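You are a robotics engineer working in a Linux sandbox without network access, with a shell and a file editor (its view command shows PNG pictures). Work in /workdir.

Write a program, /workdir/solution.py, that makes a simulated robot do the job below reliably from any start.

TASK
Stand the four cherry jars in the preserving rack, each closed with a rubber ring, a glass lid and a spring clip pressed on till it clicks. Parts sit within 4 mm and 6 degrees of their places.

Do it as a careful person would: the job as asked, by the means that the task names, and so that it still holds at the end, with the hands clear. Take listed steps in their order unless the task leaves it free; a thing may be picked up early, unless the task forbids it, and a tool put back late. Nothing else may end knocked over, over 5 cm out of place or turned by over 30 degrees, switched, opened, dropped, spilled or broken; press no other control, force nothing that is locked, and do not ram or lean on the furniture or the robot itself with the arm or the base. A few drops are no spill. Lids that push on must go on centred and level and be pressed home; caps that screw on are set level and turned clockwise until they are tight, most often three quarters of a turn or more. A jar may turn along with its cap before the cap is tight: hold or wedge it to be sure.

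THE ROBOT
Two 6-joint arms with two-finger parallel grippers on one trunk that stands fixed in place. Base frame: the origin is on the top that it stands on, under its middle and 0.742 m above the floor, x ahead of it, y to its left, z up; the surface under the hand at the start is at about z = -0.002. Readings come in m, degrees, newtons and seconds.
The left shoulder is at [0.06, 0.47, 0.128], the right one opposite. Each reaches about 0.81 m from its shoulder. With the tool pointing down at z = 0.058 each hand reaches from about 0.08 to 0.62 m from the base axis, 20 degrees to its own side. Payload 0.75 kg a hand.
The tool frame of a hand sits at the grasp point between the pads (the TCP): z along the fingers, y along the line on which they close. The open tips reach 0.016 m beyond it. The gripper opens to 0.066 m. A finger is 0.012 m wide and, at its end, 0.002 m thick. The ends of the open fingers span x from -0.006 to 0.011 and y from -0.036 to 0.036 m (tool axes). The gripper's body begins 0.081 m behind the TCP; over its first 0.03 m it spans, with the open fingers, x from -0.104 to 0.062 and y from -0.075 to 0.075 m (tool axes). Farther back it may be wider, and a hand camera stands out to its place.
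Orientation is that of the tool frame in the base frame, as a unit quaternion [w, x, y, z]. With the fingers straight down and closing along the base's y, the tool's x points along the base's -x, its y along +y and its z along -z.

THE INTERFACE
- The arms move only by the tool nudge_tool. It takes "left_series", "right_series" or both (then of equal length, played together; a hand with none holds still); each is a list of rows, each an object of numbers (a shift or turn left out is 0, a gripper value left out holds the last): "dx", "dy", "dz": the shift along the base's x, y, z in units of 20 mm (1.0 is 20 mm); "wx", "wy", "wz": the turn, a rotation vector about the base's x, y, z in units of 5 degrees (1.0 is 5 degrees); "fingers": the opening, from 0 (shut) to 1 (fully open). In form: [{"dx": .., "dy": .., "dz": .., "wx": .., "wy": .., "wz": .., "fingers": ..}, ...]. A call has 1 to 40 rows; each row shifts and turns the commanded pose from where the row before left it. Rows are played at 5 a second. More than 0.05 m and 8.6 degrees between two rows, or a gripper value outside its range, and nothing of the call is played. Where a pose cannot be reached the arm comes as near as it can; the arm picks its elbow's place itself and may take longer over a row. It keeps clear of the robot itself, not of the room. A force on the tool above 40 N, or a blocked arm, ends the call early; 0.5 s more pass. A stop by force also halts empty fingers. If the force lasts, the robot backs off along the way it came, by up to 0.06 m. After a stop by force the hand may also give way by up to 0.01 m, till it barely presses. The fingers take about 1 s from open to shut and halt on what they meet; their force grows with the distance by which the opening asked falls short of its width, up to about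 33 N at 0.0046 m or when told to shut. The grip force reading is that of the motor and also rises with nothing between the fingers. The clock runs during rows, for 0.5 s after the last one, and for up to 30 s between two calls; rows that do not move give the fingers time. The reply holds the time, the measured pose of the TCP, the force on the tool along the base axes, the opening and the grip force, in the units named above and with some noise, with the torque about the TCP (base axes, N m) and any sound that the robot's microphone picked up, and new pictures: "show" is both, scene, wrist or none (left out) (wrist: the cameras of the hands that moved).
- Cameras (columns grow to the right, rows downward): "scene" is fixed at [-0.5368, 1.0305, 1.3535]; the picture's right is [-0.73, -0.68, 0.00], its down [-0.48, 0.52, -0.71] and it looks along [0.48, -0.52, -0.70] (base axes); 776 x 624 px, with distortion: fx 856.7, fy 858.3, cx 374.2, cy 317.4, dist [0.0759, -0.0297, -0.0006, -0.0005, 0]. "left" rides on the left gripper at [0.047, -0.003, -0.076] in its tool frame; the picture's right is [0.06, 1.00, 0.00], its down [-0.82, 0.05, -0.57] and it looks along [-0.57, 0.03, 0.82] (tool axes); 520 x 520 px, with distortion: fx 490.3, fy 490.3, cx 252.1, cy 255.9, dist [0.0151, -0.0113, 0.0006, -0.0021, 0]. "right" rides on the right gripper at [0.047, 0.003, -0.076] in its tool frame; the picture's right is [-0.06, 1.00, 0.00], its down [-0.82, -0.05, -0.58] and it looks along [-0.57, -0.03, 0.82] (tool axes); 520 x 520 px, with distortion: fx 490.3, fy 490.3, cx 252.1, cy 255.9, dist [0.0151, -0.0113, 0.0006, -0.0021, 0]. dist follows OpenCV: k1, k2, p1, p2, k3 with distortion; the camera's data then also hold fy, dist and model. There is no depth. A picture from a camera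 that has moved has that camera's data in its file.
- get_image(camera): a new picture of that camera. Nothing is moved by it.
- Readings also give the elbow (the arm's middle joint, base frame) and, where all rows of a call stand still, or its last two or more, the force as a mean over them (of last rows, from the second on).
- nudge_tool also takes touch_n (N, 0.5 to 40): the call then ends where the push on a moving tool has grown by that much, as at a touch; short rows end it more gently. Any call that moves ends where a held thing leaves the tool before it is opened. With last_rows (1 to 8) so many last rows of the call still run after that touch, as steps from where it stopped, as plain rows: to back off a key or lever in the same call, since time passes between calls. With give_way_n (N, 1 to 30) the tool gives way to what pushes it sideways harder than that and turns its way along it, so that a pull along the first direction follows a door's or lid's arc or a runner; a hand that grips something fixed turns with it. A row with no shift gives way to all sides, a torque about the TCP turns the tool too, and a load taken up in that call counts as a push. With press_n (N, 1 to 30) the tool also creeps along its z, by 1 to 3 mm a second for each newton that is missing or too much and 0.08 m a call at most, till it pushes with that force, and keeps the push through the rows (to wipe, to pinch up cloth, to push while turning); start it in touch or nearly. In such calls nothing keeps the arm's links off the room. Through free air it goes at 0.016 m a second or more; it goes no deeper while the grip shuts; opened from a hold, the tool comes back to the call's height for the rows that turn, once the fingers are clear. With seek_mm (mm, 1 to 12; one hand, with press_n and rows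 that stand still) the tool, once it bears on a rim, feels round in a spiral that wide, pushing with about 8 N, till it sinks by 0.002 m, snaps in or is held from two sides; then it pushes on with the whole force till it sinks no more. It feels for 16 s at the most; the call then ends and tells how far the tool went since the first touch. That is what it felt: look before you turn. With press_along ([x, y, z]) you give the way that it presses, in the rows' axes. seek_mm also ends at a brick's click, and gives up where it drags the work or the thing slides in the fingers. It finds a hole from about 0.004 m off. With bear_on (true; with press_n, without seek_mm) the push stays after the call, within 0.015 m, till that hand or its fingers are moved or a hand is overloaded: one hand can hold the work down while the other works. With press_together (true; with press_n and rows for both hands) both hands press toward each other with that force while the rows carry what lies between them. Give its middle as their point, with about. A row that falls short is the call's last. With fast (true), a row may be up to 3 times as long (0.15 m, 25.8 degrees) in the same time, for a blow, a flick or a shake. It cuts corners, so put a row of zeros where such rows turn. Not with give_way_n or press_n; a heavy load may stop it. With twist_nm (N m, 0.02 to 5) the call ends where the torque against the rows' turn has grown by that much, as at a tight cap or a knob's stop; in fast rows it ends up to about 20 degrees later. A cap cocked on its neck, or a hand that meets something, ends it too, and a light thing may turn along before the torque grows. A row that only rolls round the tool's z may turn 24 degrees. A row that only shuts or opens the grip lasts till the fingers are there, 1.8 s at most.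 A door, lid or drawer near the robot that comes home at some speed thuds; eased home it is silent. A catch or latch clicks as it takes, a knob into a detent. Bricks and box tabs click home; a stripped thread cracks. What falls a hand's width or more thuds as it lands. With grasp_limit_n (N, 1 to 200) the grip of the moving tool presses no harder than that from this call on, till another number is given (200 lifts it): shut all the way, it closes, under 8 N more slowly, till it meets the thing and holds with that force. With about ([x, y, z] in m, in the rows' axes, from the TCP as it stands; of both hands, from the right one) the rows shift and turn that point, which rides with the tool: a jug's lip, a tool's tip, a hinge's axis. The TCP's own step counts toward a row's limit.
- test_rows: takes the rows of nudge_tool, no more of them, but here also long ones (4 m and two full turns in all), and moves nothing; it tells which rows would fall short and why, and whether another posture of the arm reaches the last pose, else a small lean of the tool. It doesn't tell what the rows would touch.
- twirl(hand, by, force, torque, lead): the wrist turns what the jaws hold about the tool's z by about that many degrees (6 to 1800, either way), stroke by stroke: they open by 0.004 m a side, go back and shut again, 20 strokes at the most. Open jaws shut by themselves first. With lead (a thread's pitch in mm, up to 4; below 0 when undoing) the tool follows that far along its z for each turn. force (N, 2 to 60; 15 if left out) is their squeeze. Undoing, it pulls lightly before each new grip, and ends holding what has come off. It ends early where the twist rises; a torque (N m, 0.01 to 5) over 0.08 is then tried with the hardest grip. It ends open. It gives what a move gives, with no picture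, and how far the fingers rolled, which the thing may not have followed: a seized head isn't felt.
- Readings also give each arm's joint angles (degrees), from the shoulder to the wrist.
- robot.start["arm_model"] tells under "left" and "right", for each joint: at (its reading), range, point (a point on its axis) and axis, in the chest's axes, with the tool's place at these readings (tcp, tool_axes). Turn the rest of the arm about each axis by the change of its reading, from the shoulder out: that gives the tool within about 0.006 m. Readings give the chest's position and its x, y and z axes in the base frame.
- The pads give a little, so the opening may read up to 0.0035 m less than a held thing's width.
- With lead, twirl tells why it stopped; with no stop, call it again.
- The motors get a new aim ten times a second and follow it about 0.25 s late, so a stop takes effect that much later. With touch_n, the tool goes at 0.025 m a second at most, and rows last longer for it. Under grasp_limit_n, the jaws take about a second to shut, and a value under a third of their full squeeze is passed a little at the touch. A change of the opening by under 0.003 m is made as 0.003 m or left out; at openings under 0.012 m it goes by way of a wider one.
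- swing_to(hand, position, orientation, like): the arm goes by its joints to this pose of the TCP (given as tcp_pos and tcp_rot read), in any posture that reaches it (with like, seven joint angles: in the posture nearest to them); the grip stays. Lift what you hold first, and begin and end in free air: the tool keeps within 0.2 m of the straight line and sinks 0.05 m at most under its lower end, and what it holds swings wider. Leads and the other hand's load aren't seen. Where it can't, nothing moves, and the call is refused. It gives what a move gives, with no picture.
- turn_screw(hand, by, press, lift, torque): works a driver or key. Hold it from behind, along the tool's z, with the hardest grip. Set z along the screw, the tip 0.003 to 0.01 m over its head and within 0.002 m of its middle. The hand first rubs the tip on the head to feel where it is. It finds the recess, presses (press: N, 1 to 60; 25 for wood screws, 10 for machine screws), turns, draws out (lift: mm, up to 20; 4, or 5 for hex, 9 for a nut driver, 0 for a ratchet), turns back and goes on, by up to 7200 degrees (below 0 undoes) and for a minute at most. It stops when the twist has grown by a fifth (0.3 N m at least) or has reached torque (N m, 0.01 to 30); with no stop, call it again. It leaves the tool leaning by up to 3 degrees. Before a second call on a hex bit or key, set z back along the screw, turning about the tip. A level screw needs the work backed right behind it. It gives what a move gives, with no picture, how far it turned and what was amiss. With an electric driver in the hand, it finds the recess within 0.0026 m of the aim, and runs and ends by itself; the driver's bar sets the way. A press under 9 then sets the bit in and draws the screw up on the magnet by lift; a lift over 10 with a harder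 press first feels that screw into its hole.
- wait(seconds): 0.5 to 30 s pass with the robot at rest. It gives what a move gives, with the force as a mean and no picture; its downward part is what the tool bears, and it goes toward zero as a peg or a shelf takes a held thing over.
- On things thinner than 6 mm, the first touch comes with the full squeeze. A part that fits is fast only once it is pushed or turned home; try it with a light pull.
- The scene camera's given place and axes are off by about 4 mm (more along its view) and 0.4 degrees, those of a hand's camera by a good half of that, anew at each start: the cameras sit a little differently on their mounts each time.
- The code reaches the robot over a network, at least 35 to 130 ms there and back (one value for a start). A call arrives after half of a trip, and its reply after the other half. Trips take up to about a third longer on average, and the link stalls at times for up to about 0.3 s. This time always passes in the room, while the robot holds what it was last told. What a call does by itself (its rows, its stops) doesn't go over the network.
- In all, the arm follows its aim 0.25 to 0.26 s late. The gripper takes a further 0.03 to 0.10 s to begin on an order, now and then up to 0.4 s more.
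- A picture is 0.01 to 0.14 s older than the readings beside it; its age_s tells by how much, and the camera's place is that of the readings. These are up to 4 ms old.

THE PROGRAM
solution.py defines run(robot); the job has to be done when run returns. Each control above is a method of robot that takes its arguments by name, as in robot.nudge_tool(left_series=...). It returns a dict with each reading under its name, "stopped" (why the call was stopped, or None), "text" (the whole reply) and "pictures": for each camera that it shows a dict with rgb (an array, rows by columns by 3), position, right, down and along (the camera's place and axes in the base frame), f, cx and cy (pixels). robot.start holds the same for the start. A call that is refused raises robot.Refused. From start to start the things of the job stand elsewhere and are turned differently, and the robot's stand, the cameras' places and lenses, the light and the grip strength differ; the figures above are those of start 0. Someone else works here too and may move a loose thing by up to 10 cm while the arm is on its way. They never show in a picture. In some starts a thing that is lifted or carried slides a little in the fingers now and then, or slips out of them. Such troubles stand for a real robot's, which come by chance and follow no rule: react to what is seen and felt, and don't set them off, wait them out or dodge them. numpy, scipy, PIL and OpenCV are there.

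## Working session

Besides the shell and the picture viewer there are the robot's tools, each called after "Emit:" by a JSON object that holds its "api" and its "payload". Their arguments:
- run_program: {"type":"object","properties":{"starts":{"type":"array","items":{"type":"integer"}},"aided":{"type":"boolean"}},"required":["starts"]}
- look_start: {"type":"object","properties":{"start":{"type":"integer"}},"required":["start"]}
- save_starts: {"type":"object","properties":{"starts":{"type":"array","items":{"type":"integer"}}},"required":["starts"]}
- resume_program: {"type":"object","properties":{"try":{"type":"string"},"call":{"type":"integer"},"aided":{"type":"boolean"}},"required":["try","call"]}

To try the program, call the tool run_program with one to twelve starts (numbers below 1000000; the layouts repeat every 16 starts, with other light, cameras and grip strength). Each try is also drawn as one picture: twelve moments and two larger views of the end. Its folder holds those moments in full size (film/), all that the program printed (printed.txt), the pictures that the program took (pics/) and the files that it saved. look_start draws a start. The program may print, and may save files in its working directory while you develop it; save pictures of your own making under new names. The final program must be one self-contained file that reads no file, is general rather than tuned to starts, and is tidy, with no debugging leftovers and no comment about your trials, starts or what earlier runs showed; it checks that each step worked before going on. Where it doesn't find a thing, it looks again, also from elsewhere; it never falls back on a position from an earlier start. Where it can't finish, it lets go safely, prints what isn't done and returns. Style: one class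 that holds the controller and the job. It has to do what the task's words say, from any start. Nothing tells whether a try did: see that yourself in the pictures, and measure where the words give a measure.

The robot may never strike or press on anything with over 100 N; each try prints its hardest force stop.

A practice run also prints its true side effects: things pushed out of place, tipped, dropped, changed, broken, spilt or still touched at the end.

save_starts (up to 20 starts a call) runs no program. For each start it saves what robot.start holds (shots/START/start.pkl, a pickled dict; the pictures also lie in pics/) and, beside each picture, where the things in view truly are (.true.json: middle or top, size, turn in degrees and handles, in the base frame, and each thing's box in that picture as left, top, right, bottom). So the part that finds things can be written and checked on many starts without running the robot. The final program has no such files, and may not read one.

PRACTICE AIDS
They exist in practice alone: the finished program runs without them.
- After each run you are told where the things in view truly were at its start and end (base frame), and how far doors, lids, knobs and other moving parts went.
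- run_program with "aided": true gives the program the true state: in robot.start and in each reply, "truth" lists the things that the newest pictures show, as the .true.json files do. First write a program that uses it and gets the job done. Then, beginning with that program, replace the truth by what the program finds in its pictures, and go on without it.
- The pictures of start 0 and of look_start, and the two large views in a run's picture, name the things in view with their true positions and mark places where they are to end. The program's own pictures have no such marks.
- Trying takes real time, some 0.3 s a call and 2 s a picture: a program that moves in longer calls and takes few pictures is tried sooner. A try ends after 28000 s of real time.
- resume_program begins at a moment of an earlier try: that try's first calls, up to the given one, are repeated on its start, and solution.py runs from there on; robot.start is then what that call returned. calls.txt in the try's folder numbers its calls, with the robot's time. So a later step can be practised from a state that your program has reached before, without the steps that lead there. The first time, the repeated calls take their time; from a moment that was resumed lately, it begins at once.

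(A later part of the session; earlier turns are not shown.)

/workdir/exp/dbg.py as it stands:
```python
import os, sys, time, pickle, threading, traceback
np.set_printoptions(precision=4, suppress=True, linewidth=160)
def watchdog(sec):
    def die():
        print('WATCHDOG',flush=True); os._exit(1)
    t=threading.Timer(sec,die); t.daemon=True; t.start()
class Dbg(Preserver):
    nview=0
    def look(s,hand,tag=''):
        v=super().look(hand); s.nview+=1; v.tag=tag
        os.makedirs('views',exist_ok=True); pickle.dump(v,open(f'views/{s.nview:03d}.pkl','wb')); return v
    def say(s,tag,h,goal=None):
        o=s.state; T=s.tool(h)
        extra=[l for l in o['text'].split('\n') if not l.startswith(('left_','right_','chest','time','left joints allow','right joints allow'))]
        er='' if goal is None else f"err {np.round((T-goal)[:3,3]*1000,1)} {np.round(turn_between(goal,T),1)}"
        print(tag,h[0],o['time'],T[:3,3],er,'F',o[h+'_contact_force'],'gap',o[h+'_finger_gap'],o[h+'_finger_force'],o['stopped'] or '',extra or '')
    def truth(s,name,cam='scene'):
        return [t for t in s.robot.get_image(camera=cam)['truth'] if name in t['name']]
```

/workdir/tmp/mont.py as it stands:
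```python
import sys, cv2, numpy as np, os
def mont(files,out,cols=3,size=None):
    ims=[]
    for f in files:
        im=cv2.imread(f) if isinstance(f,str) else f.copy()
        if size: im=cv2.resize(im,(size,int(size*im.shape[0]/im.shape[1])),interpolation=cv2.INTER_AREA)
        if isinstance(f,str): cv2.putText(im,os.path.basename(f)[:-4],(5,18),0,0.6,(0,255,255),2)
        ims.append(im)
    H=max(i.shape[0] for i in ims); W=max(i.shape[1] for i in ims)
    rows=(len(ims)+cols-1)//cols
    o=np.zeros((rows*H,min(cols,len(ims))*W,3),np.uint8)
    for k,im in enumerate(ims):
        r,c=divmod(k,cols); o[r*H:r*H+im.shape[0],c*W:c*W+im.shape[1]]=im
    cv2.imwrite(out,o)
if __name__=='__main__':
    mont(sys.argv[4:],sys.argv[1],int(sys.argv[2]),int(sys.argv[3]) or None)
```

View /workdir/tmp/m.png

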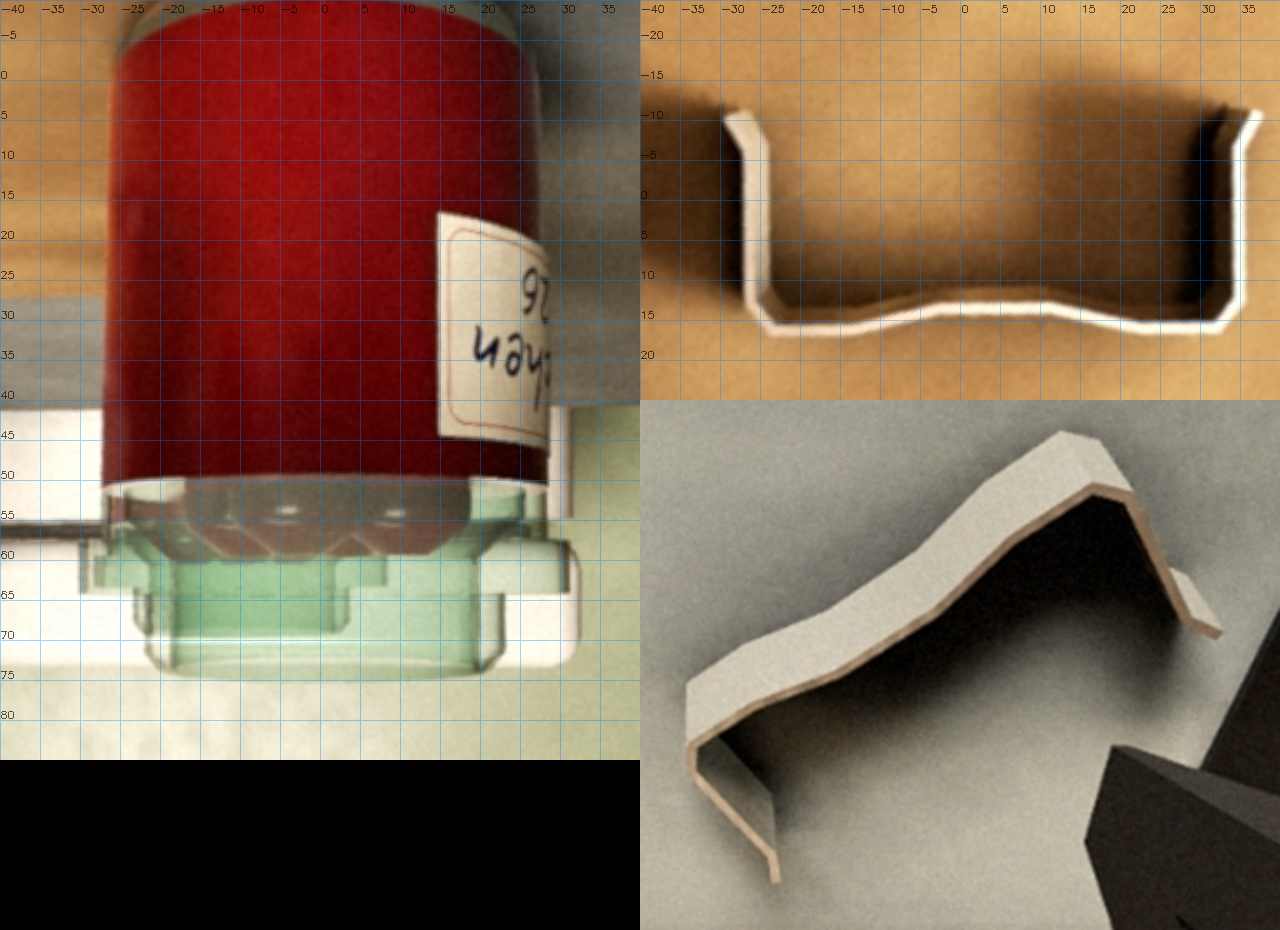

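```bash
cd /workdir && ls -la && cat build.sh && cat src/a_geom.py
```

```text
total 72
drwxr-xr-x 10 agent agent  4096 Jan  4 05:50 .
drwxr-xr-x 22 root  root   4096 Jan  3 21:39 ..
drwxr-xr-x  2 agent agent  4096 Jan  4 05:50 __pycache__
-rwxr-xr-x  1 agent agent   187 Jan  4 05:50 build.sh
drwxr-xr-x  2 agent agent  4096 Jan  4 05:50 exp
drwxr-xr-x  2 agent agent  4096 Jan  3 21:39 pics
drwxr-xr-x 11 agent agent  4096 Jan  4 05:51 runs
drwxr-xr-x 18 agent agent  4096 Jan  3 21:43 shots
-rw-r--r--  1 agent agent 22951 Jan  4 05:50 solution.py
drwxr-xr-x  2 agent agent  4096 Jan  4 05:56 src
drwxr-xr-x  3 agent agent  4096 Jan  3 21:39 start0
drwxr-xr-x  2 agent agent  4096 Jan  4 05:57 tmp
#!/bin/bash
cd /workdir
cat src/[a-y]_*.py > solution.py
if [ -n "$1" ]; then cat exp/dbg.py "$1" >> solution.py; else cat src/z_*.py >> solution.py; fi
python3 -m py_compile solution.py
"""Stands four cherry jars in the preserving rack and closes each with ring, lid and clip."""

from itertools import product
from types import SimpleNamespace as Record

import cv2
import numpy as np
from scipy import ndimage
from scipy.spatial import cKDTree
from scipy.spatial.transform import Rotation

HANDS = ("left", "right")
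OTHER = {"left": "right", "right": "left"}
SIDE = {"left": 1, "right": -1}
UP = np.array([0.0, 0.0, 1.0])


# ---------------------------------------------------------------- poses (4 x 4, m and degrees)

def pose(position=(0, 0, 0), turn=(0, 0, 0)):
    """A pose from a position and a rotation vector or matrix."""
    turn = np.asarray(turn, float)
    result = np.eye(4)
    result[:3, :3] = turn if turn.ndim == 2 else cv2.Rodrigues(np.radians(turn))[0]
    result[:3, 3] = position
    return result


def turned(x=0.0, y=0.0, z=0.0):
    return pose(turn=(x, y, z))


def inverse(frame):
    return pose(-frame[:3, 3] @ frame[:3, :3], frame[:3, :3].T)


def apply(frame, points):
    return np.asarray(points) @ frame[:3, :3].T + frame[:3, 3]


def turn_between(start, end):
    """The rotation vector, in the outer axes, that takes one orientation to another."""
    return Rotation.from_matrix(end[:3, :3] @ start[:3, :3].T).as_rotvec(degrees=True)


def blend(start, end, share):
    turn = pose(turn=share * turn_between(start, end))
    return pose(start[:3, 3] + share * (end[:3, 3] - start[:3, 3]), (turn @ start)[:3, :3])


def length(vectors):
    return np.linalg.norm(vectors, axis=-1)


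def unit(vectors):
    return np.asarray(vectors) / np.maximum(length(vectors), 1e-12)[..., None]


def angle(first, second):
    return np.degrees(np.arccos(np.clip(unit(first) @ unit(second), -1, 1)))


def descend(misfit, values, rounds, outlier=3.0, trusted=0):
    """Gauss-Newton; misfits past the first `trusted` count less once they exceed `outlier`."""
    for _ in range(rounds):
        misses = misfit(values)
        slopes = np.column_stack([misfit(values + nudge) - misses
                                  for nudge in np.eye(len(values)) * 1e-3]) * 1e3
        weights = 1 / (1 + (misses / outlier) ** 2)
        weights[:trusted] = 1
        normal = slopes.T * weights
        values = values - np.linalg.solve(normal @ slopes + 1e-6 * np.eye(len(values)), normal @ misses)
    return values


def downward(position, yaw=0.0, lean=0.0):
    """A tool pointing down whose camera faces `yaw`; `lean` swings the tips that way."""
    return pose(position, (0, 0, yaw)) @ turned(y=180 - lean)


# ---------------------------------------------------------------- arm model

def make_arm(model, chest):
    """Link lengths and joint ranges from the robot's own description; no errors known yet."""
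    points = np.array(model["point"]) + chest
    upper = points[3] - points[1]
    return Record(
        shoulder=points[1],
        links=(length(upper), length(points[5] - points[3]), length(model["tcp"] + chest - points[5])),
        crank=90 - angle(upper, np.cross(model["axis"][1], UP)) - model["at"][1],
        limits=np.delete(model["range"], 2, axis=0),
        errors=np.zeros(len(ERROR_SPREAD)))


SOFTNESS = np.array([0.0, 0.203, 0.117, 0.8, 0.5, 0.0])
PLAY = np.array([0.15, 0.70, 0.22, 0.12, 0.19, 0.16])
PLAY_PER_NM = 0.06
# Joint offsets, base shift (mm) and tilt, camera shift (mm) and turn.
ERROR_SPREAD = np.array([1.5] * 6 + [2.5] * 3 + [0.4] * 2 + [2.0] * 3 + [0.3] * 3)


def link_frames(arm, joints):
    """Poses of the upper arm, forearm, wrist and tool."""
    waist, shoulder, elbow, roll, pitch, twist = joints
    upper = pose(arm.shoulder, (0, 0, waist)) @ turned(y=shoulder + arm.crank)
    fore = upper @ pose((0, 0, arm.links[0]), (0, elbow - arm.crank, 0))
    wrist = fore @ pose((0, 0, arm.links[1]), (0, 0, roll)) @ turned(y=pitch)
    return upper, fore, wrist, wrist @ pose((0, 0, arm.links[2]), (0, 0, twist))


def tool_pose(arm, joints):
    return link_frames(arm, joints)[3]


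def joints_for(arm, tool):
    """Elbow-up joint angles for a tool pose; the elbow comes out straight if it is too far."""
    upper, fore, hand = arm.links
    wrist = tool[:3, 3] - hand * tool[:3, 2] - arm.shoulder
    span = np.clip(length(wrist), 0.02, upper + fore - 1e-9)
    waist = np.degrees(np.arctan2(wrist[1], wrist[0]))
    slope = angle(wrist, UP)
    first = slope - np.degrees(np.arccos((upper ** 2 + span ** 2 - fore ** 2) / (2 * upper * span)))
    second = slope + np.degrees(np.arccos((fore ** 2 + span ** 2 - upper ** 2) / (2 * fore * span)))
    rest = turned(y=-second) @ turned(z=-waist) @ tool
    last = np.degrees([np.arctan2(rest[1, 2], rest[0, 2]), np.arccos(np.clip(rest[2, 2], -1, 1)),
                       np.arctan2(rest[2, 1], -rest[2, 0])])
    return np.array([waist, first - arm.crank, second - first + arm.crank, *last])


def joint_torques(arm, joints, loads):
    """Joint torques from loads, each (link, point on the link, force in the base axes)."""
    frames = link_frames(arm, joints)
    upper, fore, wrist, tool = frames
    axes = np.array([UP, upper[:3, 1], fore[:3, 1], fore[:3, 2], wrist[:3, 1], tool[:3, 2]])
    pivots = np.array([frame[:3, 3] for frame in (upper, upper, fore, wrist, wrist, wrist)])
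    torques = np.zeros(6)
    for link, point, force in loads:
        moments = np.cross(apply(frames[link], point) - pivots, force)
        count = (2, 4, 5, 6)[link]
        torques[:count] += (axes * moments).sum(1)[:count]
    return torques


def weight_torques(arm, joints, load=0.0):
    return joint_torques(arm, joints, [
        (0, (0, 0, 0.2), -7.8 * UP), (1, (0, 0, 0.15), -7.4 * UP),
        (3, (-0.012, 0, -0.11), -7.4 * UP), (3, (0, 0, 0), -load * UP)])


def base_error(arm):
    return pose(arm.shoulder + arm.errors[6:9] / 1000, (*arm.errors[9:11], 0)) @ pose(-arm.shoulder)


def true_tool(arm, joints):
    """Where the tool really is at these joint readings."""
    return base_error(arm) @ tool_pose(arm, joints + arm.errors[:6])


def readings_for(arm, tool):
    """The joint readings at which the tool really has this pose."""
    return joints_for(arm, inverse(base_error(arm)) @ tool) - arm.errors[:6]


def joint_room(arm, tool):
    """Degrees to the nearest joint end, straight elbow or straight wrist."""
    joints = readings_for(arm, tool)
    bend = joints[2] + min(arm.errors[2], 0) - arm.crank
    return min(*(joints - arm.limits[:, 0]), *(arm.limits[:, 1] - joints), (bend - 10) / 2, joints[4] - 12)


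def lead_pose(arm, joints, sense, load=0.0):
    """The command at which soft joints with friction, moving in `sense`, get to `joints`."""
    torques = weight_torques(arm, joints, load)
    return tool_pose(arm, joints - SOFTNESS * torques + sense * (PLAY + PLAY_PER_NM * abs(torques)))
```

```bash
cd /workdir && cat src/b_view.py && cat src/m_ctl.py && cat exp/dbg.py && cat exp/e1.py && cat tmp/lib.py
```

```text
# ---------------------------------------------------------------- pictures

def make_view(picture):
    """An undistorted picture with its lens and the camera pose that the robot reports."""
    lens = np.array([[picture["f"], 0, picture["cx"]],
                     [0, picture.get("fy", picture["f"]), picture["cy"]], [0, 0, 1]])
    axes = np.column_stack([picture["right"], picture["down"], picture["along"]])
    rgb = cv2.undistort(np.ascontiguousarray(picture["rgb"], np.uint8), lens,
                        np.array(picture.get("dist", np.zeros(5)), float))
    return Record(rgb=rgb, lens=lens,
                  pose=pose(picture["position"], Rotation.from_matrix(axes).as_matrix()))


def true_camera(arm, joints, camera):
    """Where a hand camera that is reported at `camera` really is."""
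    mount = inverse(tool_pose(arm, joints)) @ camera
    return true_tool(arm, joints) @ mount @ pose(arm.errors[11:14] / 1000, arm.errors[14:])


def project(view, points):
    seen = apply(inverse(view.pose), points) @ view.lens.T
    return seen[..., :2] / np.maximum(seen[..., 2:], 1e-3)


def rays(view, pixels):
    flat = (np.asarray(pixels, float) - view.lens[:2, 2]) / view.lens[[0, 1], [0, 1]]
    return unit(flat @ view.pose[:3, :2].T + view.pose[:3, 2])


def on_level(view, pixels, height):
    """The points at a given height that lie behind these pixels."""
    along = rays(view, pixels)
    return view.pose[:3, 3] + along * (height - view.pose[2, 3]) / np.minimum(along[..., 2:], -0.05)


def sample(image, pixels, outside=0):
    pixels = np.asarray(pixels, np.float32)
    grid = pixels if pixels.ndim == 3 else pixels[None]
    values = cv2.remap(image, grid, None, cv2.INTER_LINEAR, borderValue=(outside,) * 3)
    return values if pixels.ndim == 3 else values[0]


def level_grid(middle, half, step):
    """A square of points on a level plane; columns run along x and rows along y."""
    ticks = np.arange(-half, half, step)
    return np.stack([*np.meshgrid(ticks, ticks), np.zeros((len(ticks),) * 2)], -1) + middle


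# ---------------------------------------------------------------- the rack and its holes

HOLE_PITCH = 0.076 / 6
COLLAR_OFFSET = 0.042


def dark_dots(view, middle, half=0.15, step=0.0005):
    """Places of hole-sized dark dots on the level plane round `middle`."""
    grid = level_grid(middle, half, step)
    grey = np.log(sample(view.rgb.astype(np.float32).mean(2), project(view, grid)) + 8)
    size = 2.6
    smooth = cv2.GaussianBlur(grey, (0, 0), size)
    xx, yy, xy = (cv2.Sobel(smooth, -1, *order) * size ** 2 / 4 for order in ((2, 0), (0, 2), (1, 1)))
    both = xx + yy
    weaker = both / 2 - np.hypot((xx - yy) / 2, xy)
    peaks = (weaker == ndimage.maximum_filter(weaker, 9)) & (weaker > 0.05) & (weaker > 0.383 * both)
    row, column = np.array(np.nonzero(peaks[1:-1, 1:-1])) + 1
    dots = grid[row, column]
    for axis, (down, right) in enumerate(((0, 1), (1, 0))):
        after, before = both[row + down, column + right], both[row - down, column - right]
        bend = np.maximum(2 * both[row, column] - after - before, 1e-6)
        dots[:, axis] += step * np.clip((after - before) / (2 * bend), -1, 1)
    return dots


def is_hole(cells):
    from_collar = length(np.abs(cells) * HOLE_PITCH - COLLAR_OFFSET)
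    ring = (cells ** 2).sum(-1)
    return (ring > 0) & (ring <= 45) & ((from_collar < 0.0245) | (from_collar > 0.030))


def grow_lattice(dots):
    """Which of the dots lie on one square lattice, and their cells on it."""
    pairs = cKDTree(dots).query_pairs(1.2 * HOLE_PITCH, output_type="ndarray")
    steps = dots[pairs[:, 0]] - dots[pairs[:, 1]]
    apart = length(steps) > 0.82 * HOLE_PITCH
    best = np.zeros(len(dots), bool), dots
    if apart.sum() < 8:
        return best
    turn = np.angle(np.exp(4j * np.arctan2(steps[apart, 1], steps[apart, 0])).sum(), deg=True) / 4
    axes = turned(z=turn)[:2, :2] / np.median(length(steps[apart]))
    flat = np.column_stack([dots, np.ones(len(dots))])
    for seed in np.argsort(-np.bincount(pairs[apart].ravel()))[:8]:
        cells = (dots - dots[seed]) @ axes
        for radius in (2.3, 3.5, 5, 8, 14, 14):
            on = (length(cells - cells.round()) < (0.22 if radius < 10 else 0.1)) & (length(cells) < radius)
            if on.sum() < 5:
                break
            warp = cv2.findHomography(dots[on], cells[on].round())[0] if radius > 4 and on.sum() > 15 else None
            if warp is None:
                cells = flat @ np.linalg.lstsq(flat[on], cells[on].round(), rcond=None)[0]
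            else:
                cells = cv2.perspectiveTransform(dots[None], warp)[0]
        if on.sum() == len(np.unique(cells[on].round(), axis=0)) > best[0].sum():
            best = on, cells.round()
    return best


def plate_pose(view, cells, pixels, guess):
    """The rack's pose from matched holes, and how many of them agree with it."""
    points = np.column_stack([cells * HOLE_PITCH, np.zeros(len(cells))])
    start = inverse(view.pose) @ guess
    turn, shift = cv2.Rodrigues(start[:3, :3])[0], start[:3, 3:].copy()
    for _ in range(3):
        if len(points) < 6:
            return guess, 0
        _, turn, shift = cv2.solvePnP(points, pixels, view.lens, None, turn, shift, True)
        misses = length(cv2.projectPoints(points, turn, shift, view.lens, None)[0][:, 0] - pixels)
        keep = misses < max(2.5 * np.median(misses), 0.2)
        points, pixels = points[keep], pixels[keep]
    return view.pose @ pose(shift.ravel(), np.degrees(turn.ravel())), int((misses < 0.6).sum())


def find_rack(view, middle):
    """The pose of the rack's plate, with x most nearly ahead, if its holes show near `middle`."""
    dots = dark_dots(view, middle)
    if len(dots) < 20:
        return None
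    on, cells = grow_lattice(dots[:, :2])
    if on.sum() < 20:
        return None
    dots, cells = dots[on], cells[on]
    second, first = sorted((is_hole(cells + shift).sum(), shift)
                           for shift in product(range(-7, 8), repeat=2))[-2:]
    cells = cells + first[1]
    flat = np.column_stack([cells, np.ones(len(cells))])
    ahead, _, centre = np.linalg.lstsq(flat, dots, rcond=None)[0]
    guess = pose(centre, (0, 0, np.degrees(np.arctan2(ahead[1], ahead[0]))))
    real = is_hole(cells)
    found, count = plate_pose(view, cells[real], project(view, dots[real]), guess)
    if count < 18 or angle(found[:3, 2], UP) > 12:
        return None
    return Record(pose=found, sure=count >= 35 and first[0] - second[0] >= 4)


class Preserver:
    """Controls both arms and does the job."""

    def __init__(self, robot):
        self.robot = robot
        self.state = dict(robot.start)
        chest = np.array(self.state["chest position"])
        self.arms = {hand: make_arm(self.state["arm_model"][hand], chest) for hand in HANDS}
        self.command = {hand: self.read_tool(hand) for hand in HANDS}
        self.sense = {hand: np.zeros(6) for hand in HANDS}
        self.trim = {hand: np.zeros(6) for hand in HANDS}
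        self.load = dict.fromkeys(HANDS, 0.0)
        self.rack = None

    # ------------------------------------------------------------ readings

    def read_tool(self, hand):
        w, x, y, z = self.state[hand + "_tcp_rot"]
        return pose(self.state[hand + "_tcp_pos"], Rotation.from_quat([x, y, z, w]).as_matrix())

    def joints(self, hand):
        return joints_for(self.arms[hand], self.read_tool(hand))

    def tool(self, hand):
        return true_tool(self.arms[hand], self.joints(hand))

    def gap(self, hand):
        return self.state[hand + "_finger_gap"]

    def look(self, hand):
        view = make_view(self.robot.get_image(camera=hand)["pictures"][hand])
        view.reported, view.joints = view.pose, self.joints(hand)
        view.pose = true_camera(self.arms[hand], view.joints, view.pose)
        view.hand, view.tool, view.gap = hand, self.tool(hand), self.gap(hand)
        return view

    # ------------------------------------------------------------ motion

    def send(self, hand, commands, **options):
        """Plays commanded poses as rows; False if the call was cut short."""
        rows = []
        for command in commands:
            shift = command[:3, 3] - self.command[hand][:3, 3]
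            turn = turn_between(self.command[hand], command)
            parts = int(max(length(shift) / 0.045, length(turn) / 8.3)) + 1
            steps = np.r_[shift / 0.02, turn / 5] / parts
            rows += [dict(zip(("dx", "dy", "dz", "wx", "wy", "wz"), steps.tolist()))] * parts
            self.command[hand] = command
        for first in range(0, len(rows), 40):
            self.state = self.robot.nudge_tool(**{hand + "_series": rows[first:first + 40]}, **options)
            if self.state["stopped"] or "out of reach" in self.state["text"]:
                return False
        return True

    def follow(self, hand, path, **options):
        """Moves the tool through true poses, leading each joint by its sag and friction."""
        arm, last, commands = self.arms[hand], self.joints(hand), []
        for tool in path:
            joints = readings_for(self.arms[hand], tool)
            sense = np.clip(self.sense[hand] + (joints - last) / 0.03, -1, 1)
            if not commands and np.abs(sense - self.sense[hand])[1:3].max() > 1:
                commands.append(lead_pose(arm, last + self.trim[hand], sense, self.load[hand]))
            commands.append(lead_pose(arm, joints + self.trim[hand], sense, self.load[hand]))
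            self.sense[hand], last = sense, joints
        return self.send(hand, commands, **options)

    def line(self, hand, goal, step=0.03, **options):
        start = self.tool(hand)
        count = int(max(length(goal[:3, 3] - start[:3, 3]) / step, length(turn_between(start, goal)) / 7)) + 1
        return self.follow(hand, [blend(start, goal, (k + 1) / count) for k in range(count)], **options)

    def swing(self, hand, goal):
        """Goes to a pose by the joints; the commanded pose is known exactly afterwards."""
        joints = readings_for(self.arms[hand], goal)
        self.sense[hand] = np.clip((joints - self.joints(hand)) / 0.3, -1, 1)
        command = lead_pose(self.arms[hand], joints, self.sense[hand], self.load[hand])
        x, y, z, w = Rotation.from_matrix(command[:3, :3]).as_quat().tolist()
        like = np.insert(joints * [-SIDE[hand], 1, 1, -SIDE[hand], 1, -SIDE[hand]], 2, 0)
        self.state = self.robot.swing_to(hand=hand, position=command[:3, 3].tolist(),
                                         orientation=[w, x, y, z], like=like.tolist())
        self.command[hand], self.trim[hand] = command, np.zeros(6)

    def fingers(self, hand, gap, **options):
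        rows = [{"fingers": float(np.clip(gap / 0.066, 0, 1))}, {"dx": 0.0}]
        self.state = self.robot.nudge_tool(**{hand + "_series": rows}, **options)

    # ------------------------------------------------------------ calibration on the rack

    def viewpoint(self, target, distance, yaw, lean=0.0, roll=0.0):
        """A tool pose whose camera has `target` a little above the middle of its picture."""
        tool = downward((0, 0, 0), yaw, lean) @ turned(x=roll)
        seen = CAMERA_AT + distance * unit([-0.5, 0, 0.87])
        return pose(target - apply(tool, seen)) @ tool

    def fit_errors(self, sightings):
        """Finds the arms' errors and the rack's pose that make all sightings agree."""
        def misfit(values):
            self.rack = pose(values[:3] / 1000, (0, 0, values[3]))
            for hand, errors in zip(HANDS, values[4:].reshape(2, -1)):
                self.arms[hand].errors = errors * ERROR_SPREAD
            terms = [values[4:]]
            for view, seen in sightings:
                rack = true_camera(self.arms[view.hand], view.joints, view.reported) @ seen
                terms += [turn_between(self.rack, rack) / 0.05, (rack - self.rack)[:3, 3] / 0.0002]
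            return np.concatenate(terms)

        yaw = turn_between(np.eye(4), self.rack)[2]
        start = np.r_[self.rack[:3, 3] * 1000, yaw, np.zeros(2 * len(ERROR_SPREAD))]
        return misfit(descend(misfit, descend(misfit, start, 1, np.inf), 3, trusted=len(start) - 4))

    def calibrate(self):
        for hand in HANDS:
            self.swing(hand, downward((0.27, SIDE[hand] * 0.36, 0.24), -SIDE[hand] * 30))
        sightings = []
        self.rack = pose((0.35, 0.0, 0.004))
        for hand in HANDS:
            arm, home = self.arms[hand], self.tool(hand)
            offset = self.rack[:3, 3] - arm.shoulder
            bearing = np.degrees(np.arctan2(offset[1], offset[0]))
            for distance, yaw, lean, roll in CALIBRATION_VIEWS:
                goal = self.viewpoint(self.rack[:3, 3], distance, bearing + SIDE[hand] * yaw, lean, SIDE[hand] * roll)
                if joint_room(arm, goal) < 4 or goal[2, 3] < 0.15:
                    print("skip", hand, distance, yaw, lean, roll, goal[2, 3], joint_room(arm, goal))
                    continue
                self.line(hand, goal)
                self.send(hand, [self.command[hand]])
                view = self.look(hand)
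                found = find_rack(view, self.rack[:3, 3])
                if found and (found.sure or not sightings):
                    self.rack = found.pose
                if found and found.sure:
                    sightings.append((view, inverse(view.pose) @ found.pose))
            self.line(hand, home)
        r = self.fit_errors(sightings)
        print("sightings", len(sightings), r[34:].reshape(-1, 6).std(0), self.rack[:3, 3], turn_between(np.eye(4), self.rack))
        for hand in HANDS:
            print(self.arms[hand].errors.round(2))


CAMERA_AT = np.array([0.047, 0.0, -0.076])
CALIBRATION_VIEWS = ((0.36, 0, 0, 0), (0.30, 40, 0, 0), (0.34, 75, 0, 20), (0.30, 40, -15, 25), (0.28, 0, -10, 0), (0.42, 0, 20, 0),
                     (0.34, 0, 5, -30), (0.30, -45, -10, -25), (0.36, -70, -5, -10), (0.34, -20, 10, 25))
import os, sys, time, pickle, threading, traceback
np.set_printoptions(precision=4, suppress=True, linewidth=160)
def watchdog(sec):
    def die():
        print('WATCHDOG',flush=True); os._exit(1)
    t=threading.Timer(sec,die); t.daemon=True; t.start()
class Dbg(Preserver):
    nview=0
    def look(s,hand,tag=''):
        v=super().look(hand); s.nview+=1; v.tag=tag
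        os.makedirs('views',exist_ok=True); pickle.dump(v,open(f'views/{s.nview:03d}.pkl','wb')); return v
    def say(s,tag,h,goal=None):
        o=s.state; T=s.tool(h)
        extra=[l for l in o['text'].split('\n') if not l.startswith(('left_','right_','chest','time','left joints allow','right joints allow'))]
        er='' if goal is None else f"err {np.round((T-goal)[:3,3]*1000,1)} {np.round(turn_between(goal,T),1)}"
        print(tag,h[0],o['time'],T[:3,3],er,'F',o[h+'_contact_force'],'gap',o[h+'_finger_gap'],o[h+'_finger_force'],o['stopped'] or '',extra or '')
    def truth(s,name,cam='scene'):
        return [t for t in s.robot.get_image(camera=cam)['truth'] if name in t['name']]
def run(robot):
    watchdog(900)
    s=Dbg(robot); s.calibrate()
    h='left'; rng=np.random.default_rng(0)
    f=lambda T,g:' '.join('%4.1f'%v for v in (T-g)[:3,3]*1000)
    for k in range(15):
        g=downward(np.array([0.31,0.08,0.18])+rng.uniform(-0.02,0.02,3),-50); t=''
        for i in range(3):
            s.line(h,g,0.01); t+=' |'+f(s.tool(h),g)
            s.trim[h]+=0.5*(s.joints_to_read(h,g)-s.joints(h))
        g=pose((0,0,-0.015))@g; st=[0.016,0.006,0.002][k%3]; s.line(h,g,st); print(t,' down',st,f(s.tool(h),g))
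    s.trim[h]*=0
    for tag,c in (('jar',(0.315,0.193,0.05)),('upclip',(0.243,0.168,0.02)),('clip',(0.337,0.316,0.014))):
        for d,yaw,lean in ((0.25,-30,-20),(0.17,-30,0),(0.17,-30,-35),(0.19,-80,20),(0.19,10,25)):
            g=s.viewpoint(np.array(c),d,yaw,lean)
            if joint_room(s.arms[h],g)<3: print('no',tag,d); continue
            if g[2,3]<0.11: g[2,3]=0.11
            s.line(h,g); s.send(h,[s.command[h]]); s.look(h,tag)
    for c,yaw,lean in (((0.25,0.40,0.12),0,0),((0.27,0.416,0.06),0,40),((0.29,0.416,0.045),0,45),((0.25,0.40,0.15),0,0)):
        s.line(h,downward(c,yaw,lean)); s.send(h,[s.command[h]]); s.look(h,'side')
    hull=[]
    for lean,tw in [(72,a) for a in range(-90,181,30)]+[(50,90),(50,0),(50,-90),(20,0)]:
        g=downward((0.42,0.0,0.45 if lean>60 else 0.35),-90,lean)@turned(z=tw)
        if joint_room(s.arms[h],g)<2: print('no',lean,tw,joints_for(s.arms[h],g)); continue
        s.swing(h,g); s.send(h,[s.command[h]]); hull.append((s.tool(h),make_view(robot.get_image(camera='scene')['pictures']['scene'])))
    pickle.dump(hull,open('hull.pkl','wb'))
import glob,pickle,sys,os,json,time
exec(''.join(open(f).read() for f in sorted(glob.glob('/workdir/src/[a-y]_*.py'))))
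sys.path.insert(0,'/workdir/tmp')
from mont import mont
np.set_printoptions(precision=4, suppress=True, linewidth=170)
def views(run): return [pickle.load(open(f,'rb')) for f in sorted(glob.glob(f'/workdir/runs/{run}/views/*.pkl'))]
def view(run,n): return pickle.load(open(f'/workdir/runs/{run}/views/{n:03d}.pkl','rb'))
def start(s): return pickle.load(open(f'/workdir/shots/{s}/start.pkl','rb'))
def bgr(v): return np.ascontiguousarray(v.rgb[:,:,::-1])
```

View /workdir/start0/pics/000_scene.png

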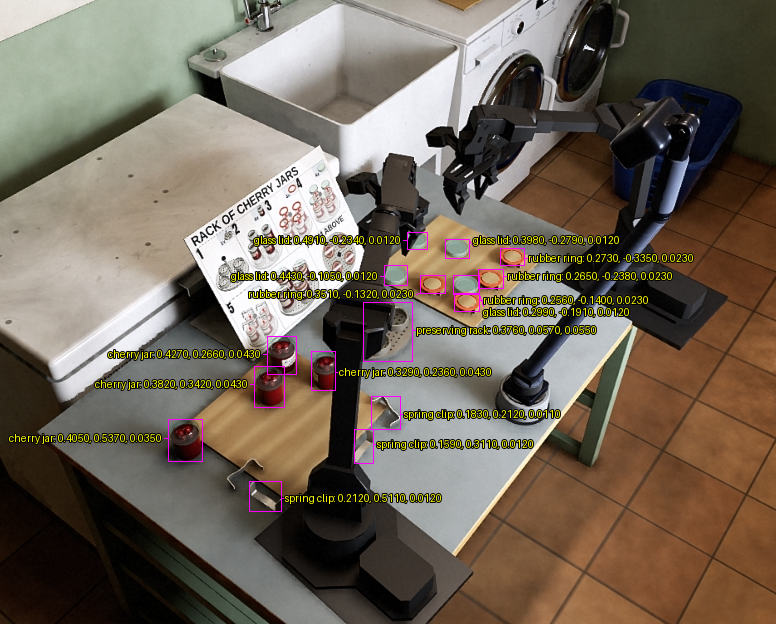

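```bash
cd /workdir && ls runs runs/* | head -80; ls shots/0 shots/0/pics; python3 - <<'E'
import json,glob
for s in range(16):
    d=json.load(open(glob.glob(f'/workdir/shots/{s}/pics/*scene*.true.json')[0]))
    if s==0: print(json.dumps(d)[:1500])
E
```

```text
runs:
002_start1
003_start7
004_start15
004_start3
004_start7
005_start7
006_start3
006_start7
007_start7

runs/002_start1:
pics

runs/003_start7:
calls.txt
film
film.png
log.pkl
pics
printed.txt
solution.py

runs/004_start15:
pics
printed.txt
solution.py

runs/004_start3:
pics
printed.txt
solution.py

runs/004_start7:
calls.txt
film
film.png
log.pkl
pics
printed.txt
solution.py

runs/005_start7:
calls.txt
film
film.png
pics
printed.txt
rec.pkl
solution.py

runs/006_start3:
calls.txt
film
film.png
pics
printed.txt
rec.pkl
solution.py

runs/006_start7:
calls.txt
film
film.png
pics
printed.txt
rec.pkl
solution.py

runs/007_start7:
calls.txt
film
film.png
hull.pkl
pics
printed.txt
solution.py
views
shots/0:
pics
start.pkl

shots/0/pics:
000_left.json
000_left.png
000_left.true.json
000_right.json
000_right.png
000_right.true.json
000_scene.json
000_scene.png
000_scene.true.json
{"time_s": 0.0, "things": [{"name": "preserving rack", "centre": [0.376, 0.057, 0.055], "size": [0.194, 0.194, 0.114], "yaw": -76.0, "tilt": 0, "foot_top_z": [-0.002, 0.112], "box": [363, 302, 412, 361]}, {"name": "cherry jar", "centre": [0.427, 0.266, 0.043], "size": [0.058, 0.058, 0.073], "yaw": -85.0, "tilt": 0, "foot_top_z": [0.006, 0.079], "box": [267, 336, 296, 374]}, {"name": "rubber ring", "centre": [0.256, -0.14, 0.023], "size": [0.057, 0.057, 0.002], "yaw": -85.0, "tilt": 0, "foot_top_z": [0.022, 0.025], "box": [454, 293, 479, 311]}, {"name": "glass lid", "centre": [0.491, -0.234, 0.012], "size": [0.058, 0.058, 0.012], "yaw": -49.0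, "tilt": 0, "foot_top_z": [0.006, 0.018], "box": [407, 232, 427, 249]}, {"name": "cherry jar", "centre": [0.382, 0.342, 0.043], "size": [0.058, 0.058, 0.073], "yaw": 75.0, "tilt": 0, "foot_top_z": [0.006, 0.079], "box": [254, 366, 284, 407]}, {"name": "rubber ring", "centre": [0.265, -0.238, 0.023], "size": [0.057, 0.057, 0.002], "yaw": -85.0, "tilt": 0, "foot_top_z": [0.022, 0.025], "box": [478, 269, 503, 288]}, {"name": "glass lid", "centre": [0.299, -0.191, 0.012], "size": [0.058, 0.058, 0.012], "yaw": -178.0, "tilt": 0, "foot_top_z": [0.006, 0.018], "box": [453, 275, 479, 294]}, {"name": "cherry jar", "centre": [0.405, 0.537, 0.035], "size": [0.058, 0.058, 0.073], "yaw": 118.0, "tilt": 0, "foot_top_z": [-0.002, 0.071], "box": [168, 419, 202, 461]}, {"name": "rubber ring", "centre": [0.273, -0.335, 0.023], "size": [0.057, 0.057, 0.002]
```

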